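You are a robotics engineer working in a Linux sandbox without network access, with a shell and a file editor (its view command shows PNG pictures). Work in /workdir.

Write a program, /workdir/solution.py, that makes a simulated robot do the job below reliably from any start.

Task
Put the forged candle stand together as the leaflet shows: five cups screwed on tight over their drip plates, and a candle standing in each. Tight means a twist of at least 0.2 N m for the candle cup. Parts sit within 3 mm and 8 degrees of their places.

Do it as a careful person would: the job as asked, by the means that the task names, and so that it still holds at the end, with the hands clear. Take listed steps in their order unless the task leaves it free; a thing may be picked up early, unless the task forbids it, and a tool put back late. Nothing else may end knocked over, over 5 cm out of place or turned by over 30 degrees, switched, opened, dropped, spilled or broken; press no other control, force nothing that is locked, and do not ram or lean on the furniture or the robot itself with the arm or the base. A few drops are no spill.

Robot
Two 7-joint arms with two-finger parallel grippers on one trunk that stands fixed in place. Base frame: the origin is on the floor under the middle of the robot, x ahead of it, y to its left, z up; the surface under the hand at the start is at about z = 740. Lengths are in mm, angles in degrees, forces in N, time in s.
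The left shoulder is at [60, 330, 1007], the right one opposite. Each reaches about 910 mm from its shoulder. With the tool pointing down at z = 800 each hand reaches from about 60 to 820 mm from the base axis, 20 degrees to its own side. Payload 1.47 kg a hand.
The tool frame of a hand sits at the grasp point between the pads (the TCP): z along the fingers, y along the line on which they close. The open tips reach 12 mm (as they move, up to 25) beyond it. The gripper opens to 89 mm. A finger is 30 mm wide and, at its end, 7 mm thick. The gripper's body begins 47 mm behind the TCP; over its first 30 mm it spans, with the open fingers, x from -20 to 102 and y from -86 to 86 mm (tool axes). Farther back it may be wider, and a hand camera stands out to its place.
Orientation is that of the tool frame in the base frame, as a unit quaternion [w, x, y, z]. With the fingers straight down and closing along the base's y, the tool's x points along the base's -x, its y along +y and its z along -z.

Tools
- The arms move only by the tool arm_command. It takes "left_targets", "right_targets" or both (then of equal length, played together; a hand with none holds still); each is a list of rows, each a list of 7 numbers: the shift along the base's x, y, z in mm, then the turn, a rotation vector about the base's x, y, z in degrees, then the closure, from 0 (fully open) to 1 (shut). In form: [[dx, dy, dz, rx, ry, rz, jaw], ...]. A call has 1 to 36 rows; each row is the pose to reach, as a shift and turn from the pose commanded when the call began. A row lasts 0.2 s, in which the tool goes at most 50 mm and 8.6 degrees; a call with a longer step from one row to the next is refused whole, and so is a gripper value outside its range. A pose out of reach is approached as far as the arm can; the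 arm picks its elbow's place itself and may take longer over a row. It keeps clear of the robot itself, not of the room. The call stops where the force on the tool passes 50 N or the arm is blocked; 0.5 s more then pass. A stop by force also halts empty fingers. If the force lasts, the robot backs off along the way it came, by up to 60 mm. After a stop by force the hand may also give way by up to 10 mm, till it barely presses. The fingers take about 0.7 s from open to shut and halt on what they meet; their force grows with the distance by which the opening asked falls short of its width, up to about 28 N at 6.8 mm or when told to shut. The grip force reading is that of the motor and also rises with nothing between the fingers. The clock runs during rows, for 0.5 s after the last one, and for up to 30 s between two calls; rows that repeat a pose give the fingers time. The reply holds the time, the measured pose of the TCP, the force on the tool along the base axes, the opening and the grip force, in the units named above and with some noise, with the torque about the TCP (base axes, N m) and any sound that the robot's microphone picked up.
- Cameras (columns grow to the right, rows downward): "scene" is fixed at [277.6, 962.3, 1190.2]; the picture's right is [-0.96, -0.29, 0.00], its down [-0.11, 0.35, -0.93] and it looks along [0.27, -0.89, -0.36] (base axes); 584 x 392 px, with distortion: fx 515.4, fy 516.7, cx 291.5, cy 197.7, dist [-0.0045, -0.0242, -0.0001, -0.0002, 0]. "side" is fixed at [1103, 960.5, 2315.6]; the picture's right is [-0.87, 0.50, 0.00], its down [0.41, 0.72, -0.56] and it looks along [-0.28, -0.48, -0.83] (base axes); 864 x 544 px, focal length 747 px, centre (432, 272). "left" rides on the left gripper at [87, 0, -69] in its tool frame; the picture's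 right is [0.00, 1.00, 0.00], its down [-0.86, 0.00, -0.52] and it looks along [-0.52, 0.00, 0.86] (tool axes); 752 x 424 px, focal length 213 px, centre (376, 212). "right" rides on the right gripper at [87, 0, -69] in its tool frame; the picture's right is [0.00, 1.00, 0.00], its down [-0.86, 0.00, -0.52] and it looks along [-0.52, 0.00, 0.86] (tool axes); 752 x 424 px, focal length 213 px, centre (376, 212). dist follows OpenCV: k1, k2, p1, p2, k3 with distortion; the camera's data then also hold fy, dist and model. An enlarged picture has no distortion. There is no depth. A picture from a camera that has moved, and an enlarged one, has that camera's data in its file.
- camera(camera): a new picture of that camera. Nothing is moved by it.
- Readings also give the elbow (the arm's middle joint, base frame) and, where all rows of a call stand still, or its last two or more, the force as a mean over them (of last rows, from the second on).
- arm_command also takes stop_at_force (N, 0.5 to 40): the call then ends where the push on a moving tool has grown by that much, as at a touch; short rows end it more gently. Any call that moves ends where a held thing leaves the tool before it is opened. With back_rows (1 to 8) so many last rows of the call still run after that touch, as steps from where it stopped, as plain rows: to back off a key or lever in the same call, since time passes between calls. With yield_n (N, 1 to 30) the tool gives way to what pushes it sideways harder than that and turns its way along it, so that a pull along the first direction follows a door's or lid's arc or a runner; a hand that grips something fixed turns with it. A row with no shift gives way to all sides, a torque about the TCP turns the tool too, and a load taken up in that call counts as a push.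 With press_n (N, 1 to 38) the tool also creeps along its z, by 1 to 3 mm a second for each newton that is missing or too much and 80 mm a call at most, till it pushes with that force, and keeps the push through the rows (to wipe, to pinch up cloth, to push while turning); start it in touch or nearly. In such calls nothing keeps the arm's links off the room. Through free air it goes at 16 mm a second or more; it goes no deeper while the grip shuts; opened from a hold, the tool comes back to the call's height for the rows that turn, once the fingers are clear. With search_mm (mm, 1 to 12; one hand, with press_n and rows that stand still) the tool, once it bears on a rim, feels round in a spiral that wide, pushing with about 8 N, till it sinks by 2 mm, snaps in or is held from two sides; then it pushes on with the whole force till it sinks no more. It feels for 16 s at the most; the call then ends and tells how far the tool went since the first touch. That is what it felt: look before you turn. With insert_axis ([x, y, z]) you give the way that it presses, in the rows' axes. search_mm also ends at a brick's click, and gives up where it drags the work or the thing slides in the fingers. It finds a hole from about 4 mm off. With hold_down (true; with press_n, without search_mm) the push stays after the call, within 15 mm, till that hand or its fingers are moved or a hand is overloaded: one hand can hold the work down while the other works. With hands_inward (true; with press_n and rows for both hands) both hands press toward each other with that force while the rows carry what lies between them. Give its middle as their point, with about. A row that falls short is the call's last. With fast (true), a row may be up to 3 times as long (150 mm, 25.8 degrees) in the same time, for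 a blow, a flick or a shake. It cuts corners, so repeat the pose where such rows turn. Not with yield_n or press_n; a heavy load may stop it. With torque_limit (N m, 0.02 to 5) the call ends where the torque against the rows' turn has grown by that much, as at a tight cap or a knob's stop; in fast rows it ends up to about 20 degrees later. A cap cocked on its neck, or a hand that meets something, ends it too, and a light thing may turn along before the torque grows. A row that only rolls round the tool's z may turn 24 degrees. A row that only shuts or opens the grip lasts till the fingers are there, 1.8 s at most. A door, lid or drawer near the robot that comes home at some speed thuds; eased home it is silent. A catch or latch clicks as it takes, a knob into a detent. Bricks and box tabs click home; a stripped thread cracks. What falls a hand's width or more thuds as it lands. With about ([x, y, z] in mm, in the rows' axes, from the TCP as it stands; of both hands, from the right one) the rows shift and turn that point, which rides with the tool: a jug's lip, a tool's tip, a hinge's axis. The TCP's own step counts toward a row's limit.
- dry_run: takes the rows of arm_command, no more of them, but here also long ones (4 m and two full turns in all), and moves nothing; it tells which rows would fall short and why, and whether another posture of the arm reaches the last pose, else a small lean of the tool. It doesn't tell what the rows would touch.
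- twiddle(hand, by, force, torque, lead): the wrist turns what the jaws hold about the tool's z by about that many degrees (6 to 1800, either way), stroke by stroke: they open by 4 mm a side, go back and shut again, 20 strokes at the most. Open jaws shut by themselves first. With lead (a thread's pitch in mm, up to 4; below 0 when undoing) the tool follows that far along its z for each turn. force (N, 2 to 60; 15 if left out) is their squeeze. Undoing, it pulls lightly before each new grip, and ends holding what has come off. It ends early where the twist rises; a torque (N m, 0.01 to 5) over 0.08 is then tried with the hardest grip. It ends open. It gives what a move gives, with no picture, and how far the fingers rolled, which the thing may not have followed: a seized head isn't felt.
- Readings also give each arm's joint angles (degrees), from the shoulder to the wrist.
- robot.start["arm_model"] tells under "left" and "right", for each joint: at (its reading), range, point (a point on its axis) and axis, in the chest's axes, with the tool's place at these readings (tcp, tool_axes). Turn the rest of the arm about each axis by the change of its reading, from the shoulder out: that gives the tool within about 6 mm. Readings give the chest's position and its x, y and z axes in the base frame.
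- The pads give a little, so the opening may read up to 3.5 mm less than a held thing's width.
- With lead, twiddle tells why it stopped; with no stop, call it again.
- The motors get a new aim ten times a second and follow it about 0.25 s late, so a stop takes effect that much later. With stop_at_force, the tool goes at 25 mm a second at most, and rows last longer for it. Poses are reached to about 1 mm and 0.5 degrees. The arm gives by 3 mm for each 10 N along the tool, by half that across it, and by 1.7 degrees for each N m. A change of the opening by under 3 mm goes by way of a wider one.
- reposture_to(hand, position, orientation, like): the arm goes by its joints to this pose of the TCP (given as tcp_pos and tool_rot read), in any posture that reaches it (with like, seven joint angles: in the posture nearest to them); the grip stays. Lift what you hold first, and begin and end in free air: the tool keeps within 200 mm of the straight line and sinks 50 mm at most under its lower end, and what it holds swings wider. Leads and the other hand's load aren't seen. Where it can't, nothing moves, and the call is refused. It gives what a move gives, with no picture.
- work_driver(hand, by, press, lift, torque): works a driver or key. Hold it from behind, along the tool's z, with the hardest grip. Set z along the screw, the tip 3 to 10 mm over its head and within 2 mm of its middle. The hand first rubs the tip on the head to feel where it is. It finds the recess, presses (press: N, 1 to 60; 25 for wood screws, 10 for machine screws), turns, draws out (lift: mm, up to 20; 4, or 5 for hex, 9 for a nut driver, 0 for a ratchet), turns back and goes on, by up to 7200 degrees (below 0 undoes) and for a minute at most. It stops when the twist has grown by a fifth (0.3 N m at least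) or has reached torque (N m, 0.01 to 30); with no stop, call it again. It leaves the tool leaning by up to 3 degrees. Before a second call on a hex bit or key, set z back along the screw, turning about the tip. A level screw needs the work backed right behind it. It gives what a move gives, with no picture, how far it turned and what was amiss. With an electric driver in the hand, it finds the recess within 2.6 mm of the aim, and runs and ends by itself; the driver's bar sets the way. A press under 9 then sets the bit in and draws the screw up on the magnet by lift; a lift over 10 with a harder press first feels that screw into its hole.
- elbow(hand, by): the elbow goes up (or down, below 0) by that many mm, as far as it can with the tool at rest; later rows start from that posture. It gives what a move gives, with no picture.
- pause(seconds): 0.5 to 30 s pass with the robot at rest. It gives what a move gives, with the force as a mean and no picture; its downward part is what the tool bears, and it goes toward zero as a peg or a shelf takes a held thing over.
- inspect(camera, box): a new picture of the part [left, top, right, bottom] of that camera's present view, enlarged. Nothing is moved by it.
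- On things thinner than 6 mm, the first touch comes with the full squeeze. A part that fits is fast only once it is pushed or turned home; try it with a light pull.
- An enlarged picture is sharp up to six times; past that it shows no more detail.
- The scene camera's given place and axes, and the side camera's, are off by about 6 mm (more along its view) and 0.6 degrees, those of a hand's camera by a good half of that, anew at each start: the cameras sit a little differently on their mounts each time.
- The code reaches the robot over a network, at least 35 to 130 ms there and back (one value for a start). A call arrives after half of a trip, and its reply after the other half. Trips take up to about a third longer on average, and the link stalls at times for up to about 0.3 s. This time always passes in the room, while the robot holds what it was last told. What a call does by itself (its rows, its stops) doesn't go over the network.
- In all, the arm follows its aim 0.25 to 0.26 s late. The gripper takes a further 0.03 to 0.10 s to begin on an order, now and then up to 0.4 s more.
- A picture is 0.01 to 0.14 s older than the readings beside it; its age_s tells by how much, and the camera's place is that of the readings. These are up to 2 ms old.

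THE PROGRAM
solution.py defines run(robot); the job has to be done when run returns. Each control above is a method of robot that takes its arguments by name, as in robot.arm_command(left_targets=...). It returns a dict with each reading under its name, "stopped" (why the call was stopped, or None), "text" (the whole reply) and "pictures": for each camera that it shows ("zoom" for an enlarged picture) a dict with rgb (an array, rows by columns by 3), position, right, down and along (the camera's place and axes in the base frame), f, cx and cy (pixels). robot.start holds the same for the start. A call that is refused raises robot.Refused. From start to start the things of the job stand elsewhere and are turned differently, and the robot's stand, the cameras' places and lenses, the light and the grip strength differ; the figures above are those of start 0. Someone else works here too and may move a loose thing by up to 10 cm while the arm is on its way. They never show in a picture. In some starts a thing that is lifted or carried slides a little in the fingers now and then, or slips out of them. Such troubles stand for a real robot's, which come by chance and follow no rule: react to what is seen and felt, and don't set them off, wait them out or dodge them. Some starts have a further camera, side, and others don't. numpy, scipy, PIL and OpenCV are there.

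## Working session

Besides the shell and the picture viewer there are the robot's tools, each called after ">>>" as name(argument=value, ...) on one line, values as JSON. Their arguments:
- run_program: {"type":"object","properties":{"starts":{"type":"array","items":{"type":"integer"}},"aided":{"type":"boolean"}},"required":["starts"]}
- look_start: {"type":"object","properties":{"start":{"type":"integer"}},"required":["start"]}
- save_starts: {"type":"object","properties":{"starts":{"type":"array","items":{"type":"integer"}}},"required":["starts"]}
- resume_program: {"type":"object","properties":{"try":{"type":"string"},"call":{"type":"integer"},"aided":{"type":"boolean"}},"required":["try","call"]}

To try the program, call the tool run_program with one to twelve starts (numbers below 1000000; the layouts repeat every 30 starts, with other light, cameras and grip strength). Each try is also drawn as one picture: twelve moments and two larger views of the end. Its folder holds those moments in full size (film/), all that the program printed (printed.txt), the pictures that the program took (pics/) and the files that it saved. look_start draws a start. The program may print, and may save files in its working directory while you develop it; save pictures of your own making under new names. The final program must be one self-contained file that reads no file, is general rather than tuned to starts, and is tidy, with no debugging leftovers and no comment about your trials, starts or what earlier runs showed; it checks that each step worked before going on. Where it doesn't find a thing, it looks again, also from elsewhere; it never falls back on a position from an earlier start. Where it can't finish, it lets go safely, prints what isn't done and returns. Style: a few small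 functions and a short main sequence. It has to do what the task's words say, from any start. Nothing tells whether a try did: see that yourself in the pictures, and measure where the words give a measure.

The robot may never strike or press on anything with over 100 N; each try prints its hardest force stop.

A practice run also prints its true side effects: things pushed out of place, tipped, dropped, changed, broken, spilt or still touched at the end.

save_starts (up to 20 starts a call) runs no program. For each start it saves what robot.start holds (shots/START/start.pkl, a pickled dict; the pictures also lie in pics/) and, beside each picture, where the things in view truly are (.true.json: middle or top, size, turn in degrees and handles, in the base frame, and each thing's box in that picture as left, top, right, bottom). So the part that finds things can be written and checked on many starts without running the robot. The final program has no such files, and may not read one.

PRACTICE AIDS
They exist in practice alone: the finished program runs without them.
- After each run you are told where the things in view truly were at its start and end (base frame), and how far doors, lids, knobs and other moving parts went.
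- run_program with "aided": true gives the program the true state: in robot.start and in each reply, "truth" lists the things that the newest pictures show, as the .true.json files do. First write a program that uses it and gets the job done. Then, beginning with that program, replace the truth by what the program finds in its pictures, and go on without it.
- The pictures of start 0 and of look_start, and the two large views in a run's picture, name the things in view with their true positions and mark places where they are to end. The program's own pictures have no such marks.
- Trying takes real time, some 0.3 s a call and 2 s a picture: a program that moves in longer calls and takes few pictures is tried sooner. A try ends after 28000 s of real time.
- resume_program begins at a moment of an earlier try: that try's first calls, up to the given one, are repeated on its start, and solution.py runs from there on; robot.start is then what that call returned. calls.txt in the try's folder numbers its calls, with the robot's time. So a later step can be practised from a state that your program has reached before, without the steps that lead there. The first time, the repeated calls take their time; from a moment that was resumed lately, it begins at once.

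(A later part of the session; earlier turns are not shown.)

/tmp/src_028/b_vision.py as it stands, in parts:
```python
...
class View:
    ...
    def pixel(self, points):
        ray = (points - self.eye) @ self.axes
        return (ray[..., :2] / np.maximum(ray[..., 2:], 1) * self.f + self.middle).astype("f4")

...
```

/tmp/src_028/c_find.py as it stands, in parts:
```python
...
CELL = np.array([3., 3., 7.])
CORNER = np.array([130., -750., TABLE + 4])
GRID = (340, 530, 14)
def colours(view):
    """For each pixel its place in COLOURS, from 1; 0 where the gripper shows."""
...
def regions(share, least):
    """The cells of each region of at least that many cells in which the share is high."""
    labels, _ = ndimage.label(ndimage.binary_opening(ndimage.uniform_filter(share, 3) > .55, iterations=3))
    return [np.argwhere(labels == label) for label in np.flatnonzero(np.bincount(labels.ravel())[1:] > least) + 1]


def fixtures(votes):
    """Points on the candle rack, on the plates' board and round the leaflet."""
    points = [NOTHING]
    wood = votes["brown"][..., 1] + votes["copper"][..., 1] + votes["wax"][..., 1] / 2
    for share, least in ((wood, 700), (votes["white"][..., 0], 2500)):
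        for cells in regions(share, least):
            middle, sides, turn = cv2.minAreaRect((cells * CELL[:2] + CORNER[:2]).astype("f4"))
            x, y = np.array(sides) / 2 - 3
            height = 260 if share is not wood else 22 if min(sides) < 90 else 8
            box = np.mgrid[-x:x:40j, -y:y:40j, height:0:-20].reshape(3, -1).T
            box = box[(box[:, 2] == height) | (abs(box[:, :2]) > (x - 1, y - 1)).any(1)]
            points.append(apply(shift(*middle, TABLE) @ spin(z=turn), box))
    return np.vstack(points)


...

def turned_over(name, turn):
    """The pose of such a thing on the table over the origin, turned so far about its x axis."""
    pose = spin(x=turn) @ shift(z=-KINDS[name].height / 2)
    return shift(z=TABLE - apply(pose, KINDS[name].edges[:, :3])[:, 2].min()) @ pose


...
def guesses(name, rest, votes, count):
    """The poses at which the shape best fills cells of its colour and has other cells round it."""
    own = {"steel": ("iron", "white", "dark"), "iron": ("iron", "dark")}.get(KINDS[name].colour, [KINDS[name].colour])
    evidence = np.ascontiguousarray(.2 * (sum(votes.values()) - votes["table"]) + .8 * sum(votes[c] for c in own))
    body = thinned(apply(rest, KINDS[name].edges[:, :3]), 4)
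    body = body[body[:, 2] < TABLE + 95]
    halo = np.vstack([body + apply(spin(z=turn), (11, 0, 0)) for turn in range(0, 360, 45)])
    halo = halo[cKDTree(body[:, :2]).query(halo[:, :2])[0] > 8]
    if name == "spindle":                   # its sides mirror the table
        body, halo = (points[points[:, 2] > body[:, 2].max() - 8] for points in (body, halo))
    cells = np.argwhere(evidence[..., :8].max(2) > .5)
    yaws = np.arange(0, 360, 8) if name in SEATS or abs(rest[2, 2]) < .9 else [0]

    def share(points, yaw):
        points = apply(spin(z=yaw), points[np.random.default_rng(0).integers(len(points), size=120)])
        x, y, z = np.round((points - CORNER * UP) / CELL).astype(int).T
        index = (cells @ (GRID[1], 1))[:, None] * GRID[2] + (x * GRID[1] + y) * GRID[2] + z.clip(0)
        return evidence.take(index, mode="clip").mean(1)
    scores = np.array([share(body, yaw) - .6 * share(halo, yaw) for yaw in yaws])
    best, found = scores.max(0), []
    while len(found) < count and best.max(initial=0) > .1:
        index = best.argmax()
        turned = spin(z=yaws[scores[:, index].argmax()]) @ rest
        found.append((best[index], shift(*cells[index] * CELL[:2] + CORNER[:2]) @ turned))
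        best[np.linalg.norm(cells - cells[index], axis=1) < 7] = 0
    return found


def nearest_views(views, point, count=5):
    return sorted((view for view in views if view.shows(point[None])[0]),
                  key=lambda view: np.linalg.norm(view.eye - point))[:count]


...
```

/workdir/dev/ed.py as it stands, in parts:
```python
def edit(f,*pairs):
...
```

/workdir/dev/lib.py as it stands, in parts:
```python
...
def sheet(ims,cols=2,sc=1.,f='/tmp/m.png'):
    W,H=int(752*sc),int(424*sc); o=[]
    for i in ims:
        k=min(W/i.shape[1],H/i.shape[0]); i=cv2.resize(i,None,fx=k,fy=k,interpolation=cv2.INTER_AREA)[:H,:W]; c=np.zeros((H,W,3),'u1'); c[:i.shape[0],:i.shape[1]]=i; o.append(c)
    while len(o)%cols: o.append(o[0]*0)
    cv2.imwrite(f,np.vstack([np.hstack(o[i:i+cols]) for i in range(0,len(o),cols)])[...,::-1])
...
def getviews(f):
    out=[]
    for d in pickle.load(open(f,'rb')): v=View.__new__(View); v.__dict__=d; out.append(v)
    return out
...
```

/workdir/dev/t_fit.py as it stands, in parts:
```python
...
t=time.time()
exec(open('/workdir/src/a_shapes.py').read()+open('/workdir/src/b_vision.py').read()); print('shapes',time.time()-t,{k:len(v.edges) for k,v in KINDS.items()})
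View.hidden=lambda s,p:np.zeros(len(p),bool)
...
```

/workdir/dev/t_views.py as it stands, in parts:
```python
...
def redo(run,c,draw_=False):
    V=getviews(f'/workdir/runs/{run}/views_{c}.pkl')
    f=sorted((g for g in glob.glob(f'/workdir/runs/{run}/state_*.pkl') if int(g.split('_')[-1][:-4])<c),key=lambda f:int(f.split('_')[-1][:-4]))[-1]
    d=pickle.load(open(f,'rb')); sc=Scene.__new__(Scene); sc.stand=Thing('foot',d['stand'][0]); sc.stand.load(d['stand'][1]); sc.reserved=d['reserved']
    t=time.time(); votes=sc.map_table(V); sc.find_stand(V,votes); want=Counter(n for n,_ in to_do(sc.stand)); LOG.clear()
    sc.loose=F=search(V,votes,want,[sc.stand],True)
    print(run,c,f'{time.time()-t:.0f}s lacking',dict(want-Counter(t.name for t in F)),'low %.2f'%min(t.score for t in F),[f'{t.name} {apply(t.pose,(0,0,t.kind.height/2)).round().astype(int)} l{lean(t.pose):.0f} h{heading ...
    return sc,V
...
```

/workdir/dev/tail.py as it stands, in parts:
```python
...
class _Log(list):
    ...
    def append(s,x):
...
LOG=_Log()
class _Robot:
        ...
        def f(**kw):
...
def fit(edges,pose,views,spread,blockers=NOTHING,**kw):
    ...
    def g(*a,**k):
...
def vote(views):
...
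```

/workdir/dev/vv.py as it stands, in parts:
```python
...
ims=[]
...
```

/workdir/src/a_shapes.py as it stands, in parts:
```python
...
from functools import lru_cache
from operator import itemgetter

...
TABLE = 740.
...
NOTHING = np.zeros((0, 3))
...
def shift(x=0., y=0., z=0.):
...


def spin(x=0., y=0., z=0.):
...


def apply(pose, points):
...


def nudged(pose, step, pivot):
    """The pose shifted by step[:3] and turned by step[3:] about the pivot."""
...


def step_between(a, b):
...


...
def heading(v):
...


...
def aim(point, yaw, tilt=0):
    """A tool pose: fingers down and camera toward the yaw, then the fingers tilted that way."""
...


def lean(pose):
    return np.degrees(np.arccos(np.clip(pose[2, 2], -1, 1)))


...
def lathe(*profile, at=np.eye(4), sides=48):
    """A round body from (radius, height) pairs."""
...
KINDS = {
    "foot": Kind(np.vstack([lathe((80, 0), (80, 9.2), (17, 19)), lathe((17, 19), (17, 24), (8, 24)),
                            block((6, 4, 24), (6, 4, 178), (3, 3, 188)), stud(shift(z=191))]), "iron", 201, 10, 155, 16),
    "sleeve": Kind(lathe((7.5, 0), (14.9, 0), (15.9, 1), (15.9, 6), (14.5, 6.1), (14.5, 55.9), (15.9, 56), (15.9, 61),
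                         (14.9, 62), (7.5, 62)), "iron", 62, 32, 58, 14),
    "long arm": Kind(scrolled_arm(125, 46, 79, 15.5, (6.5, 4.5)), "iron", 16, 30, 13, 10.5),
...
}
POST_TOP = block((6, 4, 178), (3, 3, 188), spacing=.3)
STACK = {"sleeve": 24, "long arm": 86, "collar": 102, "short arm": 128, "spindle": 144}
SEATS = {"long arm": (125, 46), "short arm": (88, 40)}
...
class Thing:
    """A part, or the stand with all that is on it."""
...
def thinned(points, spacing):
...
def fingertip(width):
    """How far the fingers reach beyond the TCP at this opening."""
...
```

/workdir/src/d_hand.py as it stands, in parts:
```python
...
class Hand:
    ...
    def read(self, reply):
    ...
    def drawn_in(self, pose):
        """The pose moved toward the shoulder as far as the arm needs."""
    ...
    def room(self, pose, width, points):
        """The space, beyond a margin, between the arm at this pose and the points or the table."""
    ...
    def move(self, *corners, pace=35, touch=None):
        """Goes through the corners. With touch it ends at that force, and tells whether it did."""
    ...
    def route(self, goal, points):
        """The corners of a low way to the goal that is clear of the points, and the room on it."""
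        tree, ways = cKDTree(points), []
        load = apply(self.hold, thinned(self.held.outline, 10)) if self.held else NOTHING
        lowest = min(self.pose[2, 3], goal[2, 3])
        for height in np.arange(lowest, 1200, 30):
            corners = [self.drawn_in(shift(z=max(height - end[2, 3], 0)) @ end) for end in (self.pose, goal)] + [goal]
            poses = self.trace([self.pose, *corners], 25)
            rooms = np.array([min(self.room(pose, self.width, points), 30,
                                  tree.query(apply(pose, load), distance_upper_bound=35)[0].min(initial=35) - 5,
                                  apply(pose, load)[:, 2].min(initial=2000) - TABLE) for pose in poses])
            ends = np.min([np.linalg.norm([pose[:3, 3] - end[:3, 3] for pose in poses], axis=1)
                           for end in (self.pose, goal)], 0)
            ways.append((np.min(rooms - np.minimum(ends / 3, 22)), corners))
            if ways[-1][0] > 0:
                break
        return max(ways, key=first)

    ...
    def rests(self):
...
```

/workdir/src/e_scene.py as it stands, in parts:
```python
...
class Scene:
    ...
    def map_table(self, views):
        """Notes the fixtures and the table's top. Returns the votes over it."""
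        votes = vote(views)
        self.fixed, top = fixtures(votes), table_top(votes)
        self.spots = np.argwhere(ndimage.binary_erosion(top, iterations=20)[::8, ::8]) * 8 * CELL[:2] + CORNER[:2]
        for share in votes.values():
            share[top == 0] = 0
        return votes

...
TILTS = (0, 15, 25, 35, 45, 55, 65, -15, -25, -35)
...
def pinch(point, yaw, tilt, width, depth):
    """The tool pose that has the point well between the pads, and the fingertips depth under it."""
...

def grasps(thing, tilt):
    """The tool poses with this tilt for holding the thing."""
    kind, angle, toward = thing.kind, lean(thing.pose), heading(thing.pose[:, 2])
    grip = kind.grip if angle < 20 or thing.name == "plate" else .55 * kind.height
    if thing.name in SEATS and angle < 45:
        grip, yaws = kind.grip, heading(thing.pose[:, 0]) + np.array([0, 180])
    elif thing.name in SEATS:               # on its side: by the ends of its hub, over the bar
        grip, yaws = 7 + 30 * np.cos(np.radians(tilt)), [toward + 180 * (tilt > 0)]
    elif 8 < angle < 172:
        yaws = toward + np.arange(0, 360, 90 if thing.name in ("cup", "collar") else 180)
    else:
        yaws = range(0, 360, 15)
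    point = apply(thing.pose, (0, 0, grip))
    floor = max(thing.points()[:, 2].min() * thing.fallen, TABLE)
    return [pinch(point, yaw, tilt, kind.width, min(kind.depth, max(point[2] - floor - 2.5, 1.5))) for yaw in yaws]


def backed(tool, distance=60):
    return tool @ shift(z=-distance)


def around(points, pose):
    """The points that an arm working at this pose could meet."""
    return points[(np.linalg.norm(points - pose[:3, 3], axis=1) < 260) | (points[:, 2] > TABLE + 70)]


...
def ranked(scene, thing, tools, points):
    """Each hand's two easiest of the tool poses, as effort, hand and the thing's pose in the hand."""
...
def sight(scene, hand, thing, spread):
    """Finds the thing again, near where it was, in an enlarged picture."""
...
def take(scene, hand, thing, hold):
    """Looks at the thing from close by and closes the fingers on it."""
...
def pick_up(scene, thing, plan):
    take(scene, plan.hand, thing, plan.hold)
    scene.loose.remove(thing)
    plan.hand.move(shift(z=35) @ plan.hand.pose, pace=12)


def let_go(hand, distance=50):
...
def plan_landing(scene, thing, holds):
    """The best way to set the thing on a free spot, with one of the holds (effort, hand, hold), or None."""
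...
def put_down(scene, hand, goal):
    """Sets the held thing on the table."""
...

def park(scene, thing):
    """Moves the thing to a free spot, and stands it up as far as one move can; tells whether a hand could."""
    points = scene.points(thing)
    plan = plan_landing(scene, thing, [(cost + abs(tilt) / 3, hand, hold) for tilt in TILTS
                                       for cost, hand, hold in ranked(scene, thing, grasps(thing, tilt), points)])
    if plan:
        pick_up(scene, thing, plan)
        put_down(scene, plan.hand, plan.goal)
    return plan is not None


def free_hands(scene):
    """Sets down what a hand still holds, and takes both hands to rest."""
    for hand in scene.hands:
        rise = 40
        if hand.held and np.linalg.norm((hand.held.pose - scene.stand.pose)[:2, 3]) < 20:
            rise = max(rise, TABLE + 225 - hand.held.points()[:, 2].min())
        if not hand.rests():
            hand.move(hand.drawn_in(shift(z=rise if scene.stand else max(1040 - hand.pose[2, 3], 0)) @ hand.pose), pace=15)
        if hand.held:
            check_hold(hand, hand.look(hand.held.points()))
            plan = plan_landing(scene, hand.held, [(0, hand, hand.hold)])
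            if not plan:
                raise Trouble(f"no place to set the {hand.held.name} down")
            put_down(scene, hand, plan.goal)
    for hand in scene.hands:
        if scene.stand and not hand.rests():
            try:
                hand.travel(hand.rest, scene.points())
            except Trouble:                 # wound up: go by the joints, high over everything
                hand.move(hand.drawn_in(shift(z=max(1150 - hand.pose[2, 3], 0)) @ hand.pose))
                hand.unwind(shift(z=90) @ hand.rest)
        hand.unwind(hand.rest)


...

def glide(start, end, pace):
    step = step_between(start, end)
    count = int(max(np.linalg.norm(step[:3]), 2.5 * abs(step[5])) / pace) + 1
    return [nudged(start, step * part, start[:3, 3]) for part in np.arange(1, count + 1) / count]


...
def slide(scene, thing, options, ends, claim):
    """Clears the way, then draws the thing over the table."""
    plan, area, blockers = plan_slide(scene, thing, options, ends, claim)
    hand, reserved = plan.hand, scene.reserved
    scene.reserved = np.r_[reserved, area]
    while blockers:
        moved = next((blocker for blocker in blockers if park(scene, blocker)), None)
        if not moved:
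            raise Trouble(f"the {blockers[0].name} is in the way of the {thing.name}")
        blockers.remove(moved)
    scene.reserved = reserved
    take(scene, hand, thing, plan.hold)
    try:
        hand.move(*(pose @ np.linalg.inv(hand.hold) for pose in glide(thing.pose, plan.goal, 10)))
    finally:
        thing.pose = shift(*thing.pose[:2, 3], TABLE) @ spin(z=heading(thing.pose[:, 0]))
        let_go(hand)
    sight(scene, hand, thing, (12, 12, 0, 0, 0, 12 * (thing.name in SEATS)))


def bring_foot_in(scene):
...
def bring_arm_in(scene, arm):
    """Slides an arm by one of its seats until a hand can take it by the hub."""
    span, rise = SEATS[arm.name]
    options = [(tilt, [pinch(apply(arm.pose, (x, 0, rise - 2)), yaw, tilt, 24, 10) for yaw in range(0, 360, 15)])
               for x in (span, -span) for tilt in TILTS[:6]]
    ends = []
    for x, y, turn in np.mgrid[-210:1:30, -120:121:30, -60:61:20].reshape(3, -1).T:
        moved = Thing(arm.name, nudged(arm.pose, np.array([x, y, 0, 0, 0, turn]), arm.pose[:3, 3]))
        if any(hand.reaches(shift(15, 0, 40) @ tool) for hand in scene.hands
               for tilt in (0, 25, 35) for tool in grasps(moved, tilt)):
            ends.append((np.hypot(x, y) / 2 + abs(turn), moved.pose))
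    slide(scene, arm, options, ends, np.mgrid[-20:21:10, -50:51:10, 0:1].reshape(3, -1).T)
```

```bash
cd /workdir && ls runs/031_start27/views* runs/031_start28/views* | tr '\n' ' '; cat dev/t_views.py; python3 - <<'E'
exec(open('/workdir/dev/lib.py').read())
ims=[]
for run,c,p in (('031_start27',None,(606,396,752)),('031_start28',350,(531,-15,753))):
    fs=sorted(glob.glob(f'runs/{run}/views_*.pkl'),key=lambda f:int(f.split('_')[-1][:-4])); f=[g for g in fs if c is None or int(g.split('_')[-1][:-4])<=c][-1]; V=getviews(f)[:16]
    print(f,[ (x['centre'],x['tilt'],x['yaw']) for x in (V[0].truth or []) if 'spindle' in x['name']])
    for v in nearest_views(V,np.array(p,float),6):
        u=v.pixel(np.array(p,float)).astype(int)
        im=cv2.copyMakeBorder((255*(v.rgb/255.)**.7).astype('u1'),100,100,200,200,0); ims.append(im[u[1]+60:u[1]+140,u[0]+130:u[0]+270])
sheet(ims,3,.6)
E
```

```text
runs/031_start27/views_148.pkl runs/031_start27/views_233.pkl runs/031_start27/views_39.pkl runs/031_start27/views_398.pkl runs/031_start27/views_439.pkl runs/031_start27/views_477.pkl runs/031_start27/views_514.pkl runs/031_start28/views_126.pkl runs/031_start28/views_224.pkl runs/031_start28/views_295.pkl runs/031_start28/views_349.pkl runs/031_start28/views_384.pkl runs/031_start28/views_39.pkl runs/031_start28/views_422.pkl runs/031_start28/views_457.pkl runs/031_start28/views_495.pkl runs/031_start28/views_557.pkl runs/031_start28/views_727.pkl runs/031_start28/views_787.pkl exec(open('/workdir/dev/lib.py').read())
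def redo(run,c,draw_=False):
    V=getviews(f'/workdir/runs/{run}/views_{c}.pkl')
    f=sorted((g for g in glob.glob(f'/workdir/runs/{run}/state_*.pkl') if int(g.split('_')[-1][:-4])<c),key=lambda f:int(f.split('_')[-1][:-4]))[-1]
    d=pickle.load(open(f,'rb')); sc=Scene.__new__(Scene); sc.stand=Thing('foot',d['stand'][0]); sc.stand.load(d['stand'][1]); sc.reserved=d['reserved']
    t=time.time(); votes=sc.map_table(V); sc.find_stand(V,votes); want=Counter(n for n,_ in to_do(sc.stand)); LOG.clear()
    sc.loose=F=search(V,votes,want,[sc.stand],True)
    print(run,c,f'{time.time()-t:.0f}s lacking',dict(want-Counter(t.name for t in F)),'low %.2f'%min(t.score for t in F),[f'{t.name} {apply(t.pose,(0,0,t.kind.height/2)).round().astype(int)} l{lean(t.pose):.0f} h{heading(t.pose[:,2]):.0f} {t.score:.2f}' for t in F if t.fallen])
    return sc,V
if __name__=='__main__':
    for a in sys.argv[1:]: redo(*a.split(':')[:1],int(a.split(':')[1]))
runs/031_start27/views_514.pkl [([606.0, 396.0, 752.0], 90, -49.0)]
runs/031_start28/views_349.pkl [([546.0, -31.0, 752.0], 90, 43.0)]
```

View /tmp/m.png

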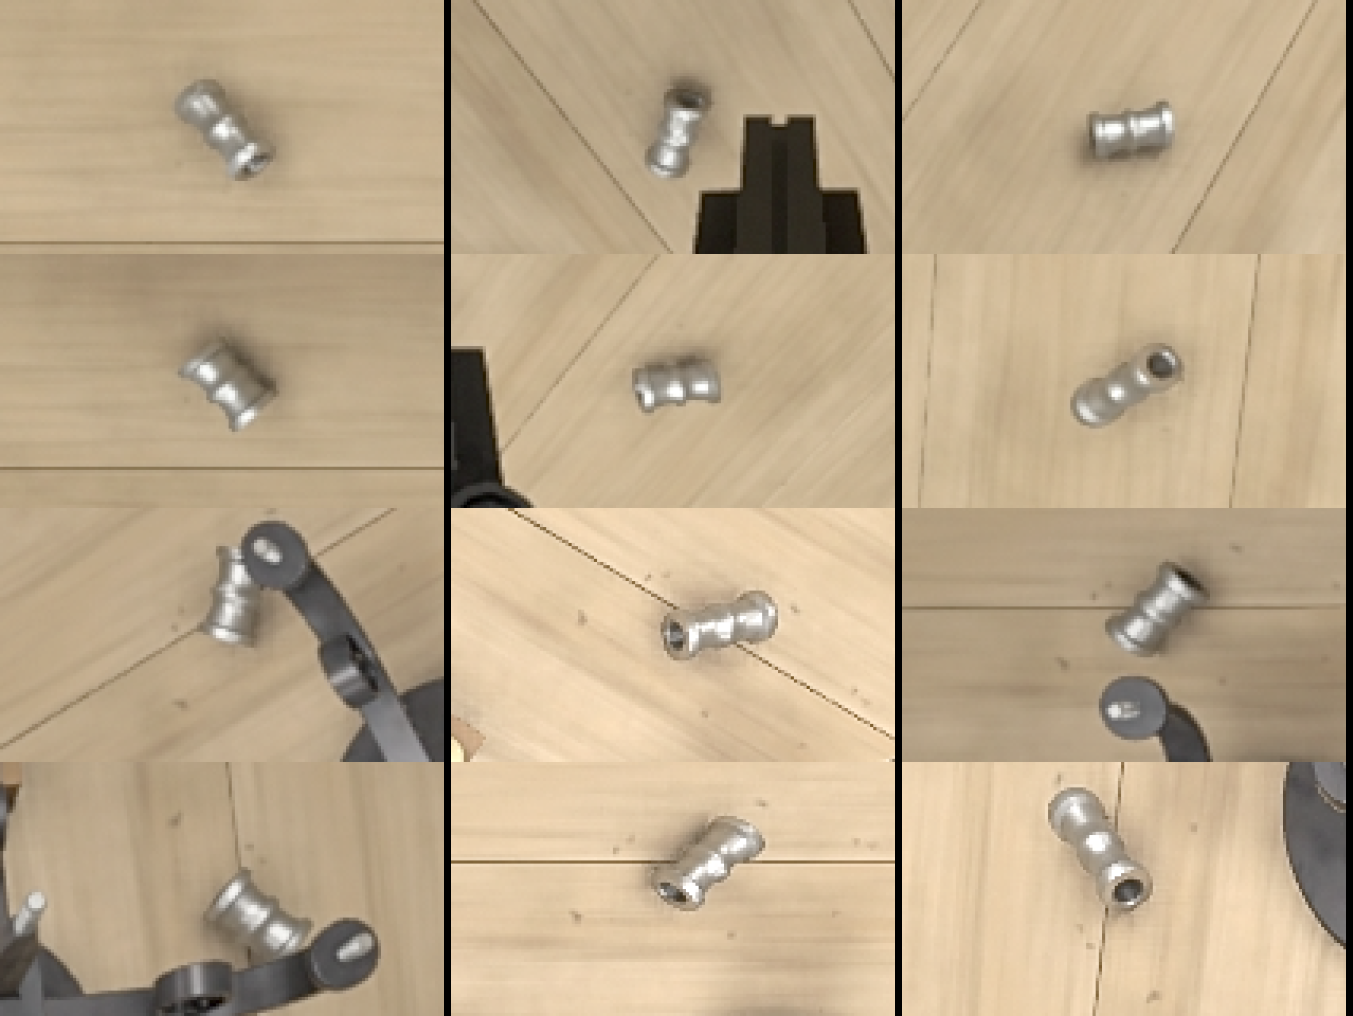

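```bash
cd /workdir && python3 - <<'E'
__name__='x'
exec(open('/workdir/dev/t_views.py').read())
ims=[]
for run,c,p in (('031_start27',398,(606,396,752)),('031_start27',477,(606,396,752)),('031_start28',349,(546,-31,752)),('031_start28',295,(546,-31,752))):
    sc,V=redo(run,c)
    L=[l for l in LOG if l[1]=='spindle' and l[0]==.9]
    for l in sorted(L,key=lambda l:-l[5]-l[6]/2)[:4]: print('   ',l[2:])
    votes=vote(V); i,j=((np.array(p[:2])-CORNER[:2])/3).round().astype(int)
    print({k:votes[k][i-2:i+3,j-2:j+3,1:4].mean((0,1)).round(2).tolist() for k in ('table','iron','wax','white','dark')})
    for v in nearest_views(V,np.array(p,float),3):
        u=v.pixel(np.array(p,float)).astype(int); COL=np.array([(255,0,255),(200,180,140),(60,70,140),(255,255,150),(120,70,30),(255,100,30),(200,200,0),(255,255,255),(0,0,0)],'u1')
        im=cv2.copyMakeBorder(COL[colours(v)],100,100,200,200,0); ims.append(im[u[1]+60:u[1]+140,u[0]+130:u[0]+270])
sheet(ims,3,.45)
E
```

```text
031_start27 398 61s lacking {'spindle': 1} low 0.90 []
    (0, array([ 587., -487.,  740.]), 0, np.float64(0.4), 0.62)
    (2, array([ 852., -374.,  754.]), 75, np.float64(0.31), 0.67)
    (1, array([ 869., -339.,  745.]), 15, np.float64(0.23), 0.67)
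    (2, array([1040.,  -41.,  758.]), 79, np.float64(0.17), 0.77)
{'table': [0.019999999552965164, 0.009999999776482582, 0.15000000596046448], 'iron': [0.7200000286102295, 0.6499999761581421, 0.6899999976158142], 'wax': [0.0, 0.0, 0.0], 'white': [0.27000001072883606, 0.3400000035762787, 0.17000000178813934], 'dark': [0.0, 0.0, 0.0]}
031_start27 477 38s lacking {} low 0.62 ['spindle [899  15 763] l72 h-2 0.62']
    (0, array([ 586., -487.,  740.]), 0, np.float64(0.4), 0.63)
    (2, array([877.,  16., 756.]), 72, np.float64(0.34), 0.65)
    (2, array([927., -11., 766.]), 98, np.float64(0.17), 0.71)
    (2, array([974., -20., 763.]), 98, np.float64(0.17), 0.7)
{'table': [0.029999999329447746, 0.019999999552965164, 0.15000000596046448], 'iron': [0.6800000071525574, 0.6200000047683716, 0.6499999761581421], 'wax': [0.0, 0.0, 0.0], 'white': [0.28999999165534973, 0.36000001430511475, 0.20000000298023224], 'dark': [0.0, 0.0, 0.009999999776482582]}
031_start28 349 47s lacking {'spindle': 1} low 1.08 []
    (0, array([ 420., -341.,  740.]), 0, np.float64(0.45), 0.61)
    (0, array([ 566., -382.,  740.]), 0, np.float64(0.44), 0.56)
    (0, array([ 518., -463.,  740.]), 0, np.float64(0.39), 0.61)
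    (0, array([693., 111., 740.]), 0, np.float64(0.4), 0.57)
{'table': [0.05000000074505806, 0.03999999910593033, 0.15000000596046448], 'iron': [0.6000000238418579, 0.550000011920929, 0.5400000214576721], 'wax': [0.0, 0.0, 0.0], 'white': [0.3400000035762787, 0.4099999964237213, 0.3100000023841858], 'dark': [0.0, 0.0, 0.0]}
031_start28 295 49s lacking {} low 0.65 ['spindle [550 -44 752] l90 h-36 0.65']
    (0, array([ 420., -341.,  740.]), 0, np.float64(0.43), 0.63)
    (0, array([ 518., -463.,  740.]), 0, np.float64(0.38), 0.62)
    (0, array([ 566., -381.,  740.]), 0, np.float64(0.39), 0.6)
    (0, array([693., 111., 740.]), 0, np.float64(0.39), 0.56)
{'table': [0.4000000059604645, 0.46000000834465027, 0.5], 'iron': [0.4000000059604645, 0.4300000071525574, 0.3700000047683716], 'wax': [0.0, 0.0, 0.0], 'white': [0.07000000029802322, 0.05999999865889549, 0.10999999940395355], 'dark': [0.12999999523162842, 0.05000000074505806, 0.019999999552965164]}
```

View /tmp/m.png

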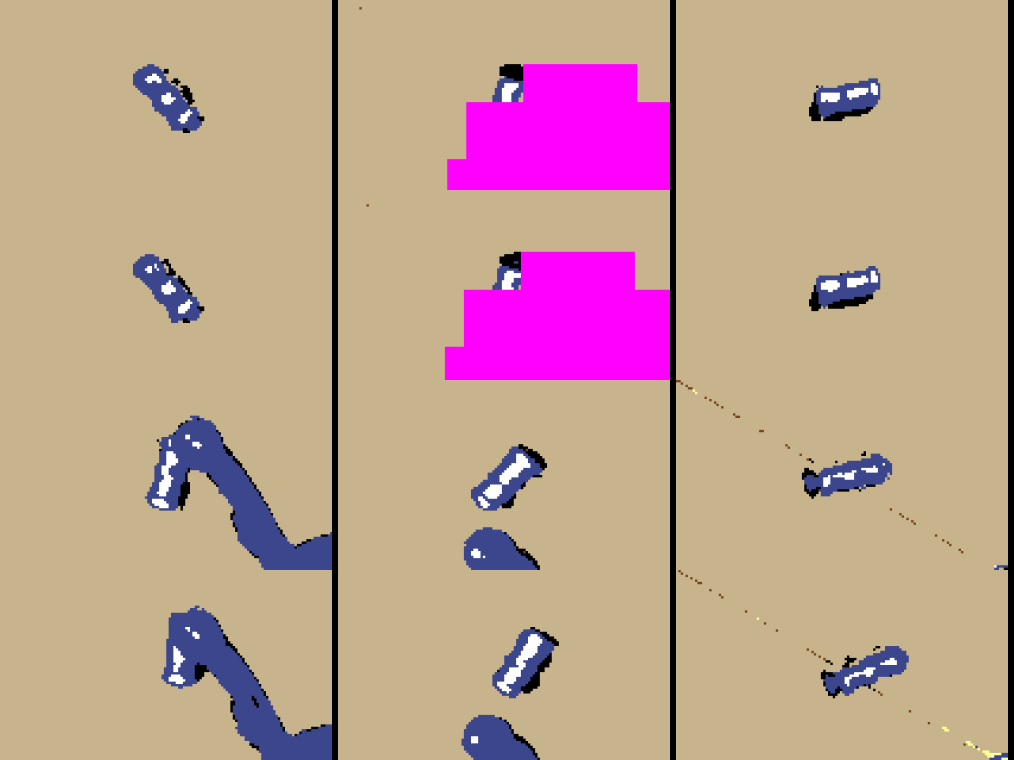

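```bash
cd /workdir && python3 dev/vv.py 031_start27:398 031_start28:349
```

```text
(no output)
```

View /tmp/m.png

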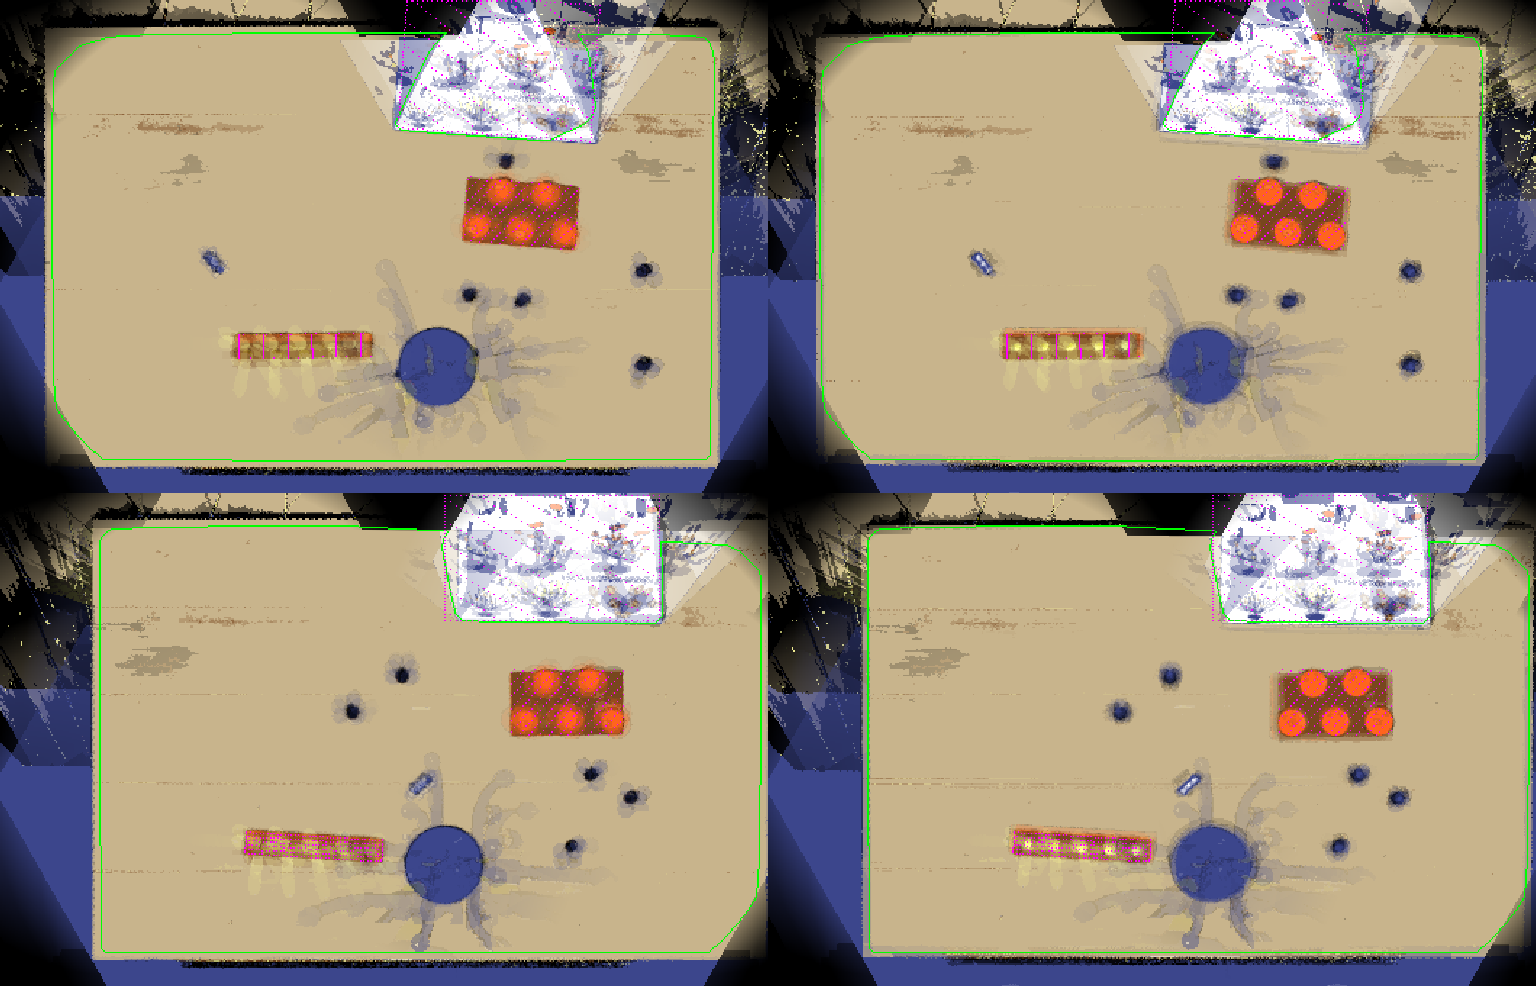

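```bash
cd /workdir && ls dev; for r in 029_start0 029_start1 030_start10 030_start18; do echo == $r; grep -v "fit#" runs/$r/log.txt | tail -n +8 | cut -c1-150 | head -16; done; diff <(sed -n '/development harness/,$p' runs/030_start10/solution.py) dev/tail.py | cut -c1-220 | head -50
```

```text
__pycache__
base.py
build.sh
cal.py
data.py
det.py
ed.py
fs.py
lib.py
meas.py
mock.py
mont.py
res.sh
stress.py
sum.py
sv.py
t_fit.py
t_search.py
t_views.py
tail.py
view.py
vv.py
== 029_start0
== 029_start1
== 030_start10
[119s c52] CRASH Traceback (most recent call last): | line 1400, in run | line 1416, in experiment | line 1415, in flip | line 654, in move | <run_pat
[119s c52] end cpu 29 rss 291
== 030_start18
[132s c57] upright
[132s c57] end cpu 29 rss 291
0a1
> 
47c48
< _wrap('put_down',lambda sc,h,g:f'{h.held.name} at {g[:3,3]}')
---
> _wrap('put_down',lambda sc,h,g:f'{h.held.name} at {g[:3,3]} lean {lean(g):.0f} '+_tool(g@np.linalg.inv(h.hold)))
74,95d74
< 
< def true_thing(name,near):
<     c=[t for t in LOG.truth if name in t['name']]; t=min(c,key=lambda t:np.linalg.norm(np.array(t['centre'][:2])-near[:2])); return np.array(t['centre']),t.get('tilt')
< def experiment(robot):
<     sc=Scene(robot); free_hands(sc); survey(sc)
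<     h=sc.hands[1]; plates=[t for t in sc.loose if t.name=='plate']; points=sc.points()
<     c,_,hold,th=min(((c,0,hold,t) for t in plates for c,hh,hold in ranked(sc,t,grasps(t,-35),sc.points(t)) if hh is h),key=first)
<     pick_up(sc,th,Plan(h,hold,None))
<     tree=cKDTree(sc.points()[:,:2]); spots=[s for s in sc.spots if 430<np.linalg.norm(s-h.shoulder[:2])<560 and s[0]>330 and s[1]<0]; spot=max(spots,key=lambda s:tree.query(s)[0])
<     yaw=heading(spot-h.shoulder[:2])
<     def flip(tilt,extra=0):
<         P=sc.points(); tool=min((aim((*spot,TABLE+(48 if tilt>70 else 30)+extra),y,tilt) for y in range(0,360,15)),key=lambda t:effort(h,t,70,P,30))
<         h.travel(shift(z=40)@tool,P); ch=check_hold(h,h.look(h.held.points())); LOG.append(f'FLIP change {ch:.1f} lean {lean(h.held.pose):.0f} low {h.held.points()[:,2].min()-40:.1f}'); h.move(tool); let_go(h); h.look(
<     flip(75)
<     for tilt,depth,close in ((0,1.5,51),(0,1.5,0),(-35,1.5,51),(-35,2.5,0),(-35,3,50),(-25,2,50),(-15,2,50)):
<         h.look(); c,t=true_thing('plate',spot)
<         if t<170: LOG.append('upright'); break
<         th=Thing('plate',shift(*c[:2])@turned_over('plate',180),True); P=sc.points()
<         tool=min((pinch(apply(th.pose,(0,0,7.3)),y,tilt,53,depth) for y in range(0,360,15)),key=lambda t:effort(h,t,70,P,30)); hold=np.linalg.inv(tool)@th.pose
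<         h.travel(backed(tool),P); h.grip(66); sight(sc,h,th,(6,6,0,0,0,0)); tool=th.pose@np.linalg.inv(hold); h.move(backed(tool,30)); h.move(tool,touch=8); f0=h.force; h.grip(close); f1=h.force; w=h.width
<         h.move(shift(z=35)@h.pose,pace=12); h.look(); LOG.append(f'TRY {tilt} {depth} {close}: F {f0} {f1} w {w} {h.width} true {true_thing("plate",spot)}')
<         h.move(shift(z=1)@tool,pace=12); let_go(h)
```

```bash
cd /workdir && for r in 029_start0 029_start1 030_start10 030_start18; do echo == $r; grep -E "FLIP|TRY|upright|CRASH" runs/$r/log.txt | cut -c1-330; done; tail -3 runs/030_start10/moves.txt | cut -c1-330
```

```text
== 029_start0
== 029_start1
== 030_start10
[117s c51] FLIP change 1.9 lean 108 low 766.4
[119s c52] CRASH Traceback (most recent call last): | line 1400, in run | line 1416, in experiment | line 1415, in flip | line 654, in move | <run_path>.Trouble: stopped in row 2 (right hand): the arm was blocked (forearm on something outside); the commanded pose is now the measured one
== 030_start18
[128s c52] FLIP change 1.8 lean 109 low 766.9
[132s c57] upright
[116s c49] right n=22 [-108.  -347.9   13.2   96.9  -54.   -85.4    1. ] -> [553.0, -411.9, 825.4] w=49.7 F=[-0.1, 0.5, -0.1] T=[0.01, 0.01, 0.01] q=[-79  63  66 154   6 -58 -65] 
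[117s c50] right n=4 [-15.  -49.7   2.2  -1.6 -13.7 -16.8   1. ] -> [537.2, -462.9, 828.8] w=49.7 F=[0.2, -0.7, -0.4] T=[0.0, 0.03, 0.0] q=[-74  77  56 150  -9 -85 -62] 
[119s c52] right n=2 [  0.2   0.3 -40.2  -0.    0.1   0.1   1. ] -> [536.6, -462.7, 793.9] w=49.7 F=[0.6, 0.7, 0.6] T=[0.01, 0.02, 0.0] q=[-73  82  51 146 -16 -86 -62] the right forearm leant on something, up to 52 N | hardest press of base, trunk or arm so far: 35 N | stopped in row 2 (right hand): the arm was blocked (forearm 
```

```bash
cd /workdir && cat runs/031_start28/printed.txt | cut -c1-200; grep -E "put_down|DROP|take (cup|spindle)" runs/031_start28/log.txt | cut -c1-140; python3 - <<'E'
import glob,re
for f in sorted(glob.glob('runs/02[5-8]*/log.txt')):
    L=re.findall(r'lower (sleeve|long arm|collar|short arm|spindle): entry (\d+) end ([-\d.]+) left ([-\d.]+)',open(f).read())
    b=[(n,float(l)) for n,e,en,l in L if float(l)>max(float(en),0)+4]
    if b: print(f,b[:6],len(b))
E
```

```text
Trouble: the long arm is not where it was
Trouble: the short arm left the fingers
Trouble: the spindle left the fingers
Trouble: the spindle left the fingers
Trouble: no spindle in sight
Trouble: no spindle in sight
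Trouble: the spindle left the fingers
Trouble: the cup left the fingers
Trouble: the cup left the fingers
The candle stand is together.
[89s c41] take cup right [453.1 -82.9 778.7] yaw 30 tilt 0
[118s c48] put_down cup at [ 419.1 -342.2  740. ] lean 0 [ 419.1 -342.2  778.7] yaw 0 tilt 0
[410s c185] DROP short arm row 1 of 22 at [678.  412.4 811.8]
[564s c247] take spindle left [737.7  62.9 797.9] yaw -15 tilt 15
[580s c255] DROP spindle row 9 of 15 at [488.9 -32.3 965.7]
[675s c300] take spindle right [559.9 -51.1 769.4] yaw 144 tilt 55
[720s c308] put_down spindle at [561.3  89.2 740.1] lean 0 [570.   74.1 775.1] yaw -60 tilt 35
[724s c309] DROP spindle row 6 of 22 at [560.8 -39.8 922.5]
[1184s c495] take spindle right [554.8 -40.  769.4] yaw 134 tilt 55
[1224s c502] put_down spindle at [561.4  89.  740.1] lean 0 [569.7  74.5 775. ] yaw -60 tilt 35
[1243s c510] take spindle right [561.3  89.1 794.8] yaw 45 tilt 0
[1257s c518] DROP spindle row 5 of 12 at [471.    2.3 925.5]
[1352s c562] take spindle right [502.   30.1 794.8] yaw 45 tilt 0
[1536s c659] take cup right [ 418.3 -341.1  778.7] yaw 0 tilt 0
[1645s c678] take cup left [693.7 110.7 778.7] yaw -15 tilt 0
[1666s c687] DROP cup row 12 of 15 at [417.5  19.3 977.6]
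[1783s c740] take cup right [ 565.  -381.5  778.7] yaw 0 tilt 0
[1816s c748] DROP cup row 6 of 22 at [ 563.4 -377.7 1053.3]
[1928s c800] take cup right [ 564.2 -377.2  778.7] yaw 0 tilt 0
[2062s c819] take cup right [ 517.9 -463.6  778.7] yaw -15 tilt 0
[2160s c837] take cup right [444.   26.6 782.9] yaw -15 tilt 25
[2177s c844] put_down cup at [563.1  89.5 740. ] lean 0 [564.   87.9 782.9] yaw -60 tilt 25
[2186s c850] take cup right [563.1  89.5 778.7] yaw 45 tilt 0
[2305s c869] take cup right [766.3   6.6 782.9] yaw 30 tilt 25
[2317s c876] put_down cup at [635.1  65.8 740. ] lean 0 [633.3  65.8 782.9] yaw 0 tilt 25
[2326s c882] take cup right [635.1  65.8 778.7] yaw 30 tilt 0
runs/025_start4/log.txt [('short arm', 50.5)] 1
runs/027_start10/log.txt [('long arm', 90.7)] 1
runs/027_start14/log.txt [('long arm', 111.4)] 1
runs/027_start7/log.txt [('long arm', 91.2), ('long arm', 91.5), ('long arm', 90.6), ('long arm', 88.4)] 4
runs/027_start8/log.txt [('long arm', 95.9)] 1
runs/028_start15/log.txt [('collar', 67.7), ('collar', 66.4), ('collar', 64.1)] 3
```

```bash
cd /workdir && rm -rf /tmp/src_031 && cp -r src /tmp/src_031 && python3 - <<'E'
exec(open('dev/ed.py').read())
edit('src/a_shapes.py',
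('''def lean(pose):''','''def backed(tool, distance=60):
    return tool @ shift(z=-distance)


def lean(pose):'''),
('''POST_TOP = ''','''PEG_PLACES = [shift(x, y, 8) for x, y in ((-90, -40), (0, -40), (90, -40), (-45, 40), (45, 40))]
PEGS = np.vstack([lathe((11.5, 0), (11.5, 8), (2.8, 8), (2.8, 16), (1.5, 18), at=at, sides=24) for at in PEG_PLACES])
RIMS = np.vstack([lathe((26.5, 14.6), (26.5, 16), (19, 12), at=at) for at in PEG_PLACES])
POST_TOP = '''))
edit('src/c_find.py',
(('def fixtures(votes):','def turned_over'),'''def rectangles(share, least):
    """The pose, half length and half width of the rectangle round each large region."""
    for cells in regions(share, least):
        middle, sides, turn = cv2.minAreaRect((cells * CELL[:2] + CORNER[:2]).astype("f4"))
        yield shift(*middle, TABLE) @ spin(z=turn + 90 * (sides[0] < sides[1])), max(sides) / 2 - 3, min(sides) / 2 - 3


def box(x, y, height):
    points = np.mgrid[-x:x:40j, -y:y:40j, height:0:-20].reshape(3, -1).T
    return points[(points[:, 2] == height) | (abs(points[:, :2]) > (x - 1, y - 1)).any(1)]


def fixtures(views, votes):
    """Points on the candle rack, on the plates' board with its pegs, and round the leaflet."""
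    points = [NOTHING, *(apply(pose, box(x, y, 260)) for pose, x, y in rectangles(votes["white"][..., 0], 2500))]
    for pose, x, y in rectangles(votes["brown"][..., 1] + votes["copper"][..., 1] + votes["wax"][..., 1] / 2, 700):
        points.append(apply(pose, box(x, y, 22 if y < 42 else 8)))
        if y >= 42:
            fits = [fit(np.r_[PEGS, RIMS], pose @ spin(z=turn), nearest_views(views, pose[:3, 3]), (10, 10, 0, 0, 0, 6),
                        blurs=(3, 1, 0), size=50) for turn in (0, 180)]
            LOG.append(f"pegs {[(round(float(s), 2), p[:2, 3].round(), round(heading(p[:, 0]))) for p, s in fits]} {x:.0f} {y:.0f}")
            points.append(apply(max(fits, key=itemgetter(1))[0], thinned(PEGS[:, :3], 3)))
    return np.vstack(points)


def table_top(votes):
    """Which cells are over the table and off the leaflet."""
    top = np.zeros(GRID[:2], "u1")
    cv2.fillConvexPoly(top, cv2.convexHull(max(regions(votes["table"][..., 0], 0), key=len)[:, ::-1].astype("i4")), 1)
    top = cv2.erode(top, np.ones((11, 11)), borderValue=0)
    for pose, x, y in rectangles(votes["white"][..., 0], 2500):
        cv2.fillConvexPoly(top, cv2.convexHull(((apply(pose, box(x + 9, y + 9, 1)) - CORNER) / CELL)[:, 1::-1].astype("i4")), 0)
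    return top > 0


'''),
('''    if name == "spindle":                   # its sides mirror the table
        body, halo = (points[points[:, 2] > body[:, 2].max() - 8] for points in (body, halo))
''','''    if name == "spindle" and rest[2, 2] > .9:       # its sides mirror the table
        body, halo = (points[points[:, 2] > body[:, 2].max() - 8] for points in (body, halo))
    elif name == "spindle":
        body = apply(rest, KINDS[name].edges[:, :3] * (.5, .5, 1))
'''))
edit('src/d_hand.py',
('''        for height in np.arange(lowest, 1200, 30):
            corners = [self.drawn_in(shift(z=max(height - end[2, 3], 0)) @ end) for end in (self.pose, goal)] + [goal]
''','''        for out, height in product((0, 90), np.arange(lowest, 1200, 30)):       # from under something, it backs out first
            start, end = backed(self.pose, out), backed(goal, out)
            corners = [self.drawn_in(shift(z=max(height - pose[2, 3], 0)) @ pose) for pose in (start, end)]
            corners = [start, *corners, end, goal] if out else [*corners, goal]
'''),
('''            ends = np.min([np.linalg.norm([pose[:3, 3] - end[:3, 3] for pose in poses], axis=1)
                           for end in (self.pose, goal)], 0)
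            ways.append((np.min(rooms - np.minimum(ends / 3, 22)), corners))
''','''            ends = cKDTree([self.pose[:3, 3], goal[:3, 3]]).query([pose[:3, 3] for pose in poses])[0]
            ways.append((np.min(rooms - np.minimum(ends / 3, 22)) - out / 30, corners))
'''))
edit('src/a_shapes.py',('from operator import','from itertools import product\nfrom operator import'))
edit('src/e_scene.py',
('''def backed(tool, distance=60):
    return tool @ shift(z=-distance)


''',''),
('fixtures(votes), table_top','fixtures(views, votes), table_top'),
(('def grasps(thing, tilt):','def around('),'''def grasps(thing, tilt):
    """The tool poses with this tilt for holding the thing."""
    kind, angle, toward = thing.kind, lean(thing.pose), heading(thing.pose[:, 2])
    if thing.name in SEATS and angle > 45:  # on its side: by the ends of its hub, the fingertips just clear of the bar
        corner = apply(thing.pose, (0, 9.5 * np.sign(thing.pose[2, 1]), 7.5))
        return [aim(corner, toward + 180 * (side > 0), tilt) @ shift(8.5 * side, 0, -fingertip(kind.width))
                for side in (1, -1) if side * tilt >= 0]
    if thing.name in SEATS:
        yaws = heading(thing.pose[:, 0]) + np.array([0, 180])
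    elif 8 < angle < 172:
        yaws = toward + np.arange(0, 360, 90 if thing.name in ("cup", "collar") else 180)
    else:
        yaws = range(0, 360, 15)
    point = apply(thing.pose, (0, 0, kind.grip if angle < 20 or thing.name in ("plate", *SEATS) else .55 * kind.height))
    floor = max(thing.points()[:, 2].min() * thing.fallen, TABLE)
    return [pinch(point, yaw, tilt, kind.width, min(kind.depth, max(point[2] - floor - 2.5, 1.5))) for yaw in yaws]


'''),
('''    plan.hand.move(shift(z=35) @ plan.hand.pose, pace=12)
''','''    raised = shift(z=35) @ hand.pose
    hand.move(raised if hand.room(raised, hand.width, scene.points()) > -2 else backed(hand.pose, 25), pace=12)
'''),
('''    take(scene, plan.hand, thing, plan.hold)
    scene.loose.remove''','''    hand = plan.hand
    take(scene, hand, thing, plan.hold)
    scene.loose.remove'''),
(('def park(scene, thing):','def free_hands'),'''def plan_parking(scene, thing, points):
    """The best way to take the thing from among the points to a free spot, or None."""
    aside = max(11, thing.kind.height / 3)
    options = [(abs(tilt) / 3, grasps(thing, tilt)) for tilt in TILTS]
    options.append((20, [tool @ shift(x) for tool in grasps(thing, 0) for x in (aside, -aside)]))
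    return plan_landing(scene, thing, [(fee + cost, hand, hold) for fee, tools in options
                                       for cost, hand, hold in ranked(scene, thing, tools, points)])


def park(scene, thing):
    """Moves the thing to a free spot, and stands it up as far as one move can; tells whether a hand could."""
    plan = plan_parking(scene, thing, scene.points(thing))
    if plan:
        pick_up(scene, thing, plan)
        put_down(scene, plan.hand, plan.goal)
    return plan is not None


'''),
('''        if not hand.rests():
            hand.move(hand.drawn_in(shift(z=rise if scene.stand else max(1040 - hand.pose[2, 3], 0)) @ hand.pose), pace=15)
''','''        if not hand.rests():
            rise = rise if scene.stand else max(1040 - hand.pose[2, 3], 0)
            hand.move(hand.drawn_in(shift(z=rise) @ hand.pose if hand.held else backed(hand.pose, rise)), pace=15)
'''),
('''    try:
        hand.move(*(pose @ np.linalg.inv(hand.hold) for pose in glide(thing.pose, plan.goal, 10)))
    finally:
        thing.pose = shift(*thing.pose[:2, 3], TABLE) @ spin(z=heading(thing.pose[:, 0]))
        let_go(hand)
    sight(scene, hand, thing, (12, 12, 0, 0, 0, 12 * (thing.name in SEATS)))
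''','''    start = thing.pose
    try:
        hand.move(*(pose @ np.linalg.inv(hand.hold) for pose in glide(start, plan.goal, 10)))
    finally:
        thing.pose = nudged(start, step_between(start, thing.pose) * LEVEL, start[:3, 3])
        let_go(hand)
    sight(scene, hand, thing, (12, 12, 0, 0, 0, 12 * (thing.name in SEATS)))
'''),
('''        moved = Thing(arm.name, nudged(arm.pose, np.array([x, y, 0, 0, 0, turn]), arm.pose[:3, 3]))
''','''        moved = Thing(arm.name, nudged(arm.pose, np.array([x, y, 0, 0, 0, turn]), arm.pose[:3, 3]), arm.fallen)
'''),
('''def glide(start''','''LEVEL = np.array([1, 1, 0, 0, 0, 1])


def glide(start'''))
E
cat > /tmp/t.py <<'E'
exec(open('/workdir/dev/lib.py').read())
for f in sorted(glob.glob('runs/031_*/views_*.pkl'))[::4]:
    V=getviews(f); LOG.clear(); fixtures(V,vote(V)); print(f,LOG[0].replace('array','').replace('np.float64',''))
E
python3 /tmp/t.py
```

```text
runs/031_start13/views_259.pkl pegs [(0.12, ([ 731., -166.]), 96), (0.3, ([ 724., -165.]), -84)] 120 78
runs/031_start13/views_465.pkl pegs [(0.06, ([ 717., -168.]), 99), (0.09, ([ 717., -168.]), -88)] 113 77
runs/031_start24/views_440.pkl pegs [(0.07, ([ 709., -374.]), 93), (0.18, ([ 708., -365.]), -91)] 111 62
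runs/031_start24/views_688.pkl pegs [(0.09, ([ 708., -378.]), 90), (0.19, ([ 708., -369.]), -91)] 112 62
runs/031_start25/views_266.pkl pegs [(0.12, ([ 719., -248.]), 99), (0.5, ([ 729., -245.]), -77)] 118 68
runs/031_start26/views_415.pkl pegs [(0.08, ([ 765., -283.]), 88), (0.19, ([ 760., -272.]), -93)] 113 63
runs/031_start27/views_148.pkl pegs [(0.11, ([ 715., -239.]), 85), (0.58, ([ 706., -238.]), -95)] 117 67
runs/031_start27/views_439.pkl pegs [(0.16, ([ 713., -239.]), 86), (0.68, ([ 707., -238.]), -95)] 117 67
runs/031_start28/views_224.pkl pegs [(0.15, ([ 710., -334.]), 90), (0.57, ([ 714., -333.]), -89)] 116 68
runs/031_start28/views_39.pkl pegs [(0.14, ([ 707., -333.]), 90), (0.57, ([ 714., -333.]), -89)] 116 68
runs/031_start28/views_557.pkl pegs [(0.12, ([ 718., -336.]), 94), (0.56, ([ 714., -333.]), -89)] 116 68
runs/031_start29/views_328.pkl pegs [(0.09, ([ 688., -241.]), 100), (0.53, ([ 697., -239.]), -79)] 118 67
runs/031_start29/views_563.pkl pegs [(0.14, ([ 688., -247.]), 97), (0.21, ([ 697., -240.]), -80)] 116 63
runs/031_start7/views_199.pkl pegs [(0.08, ([ 580., -235.]), 94), (0.55, ([ 589., -234.]), -89)] 117 66
```

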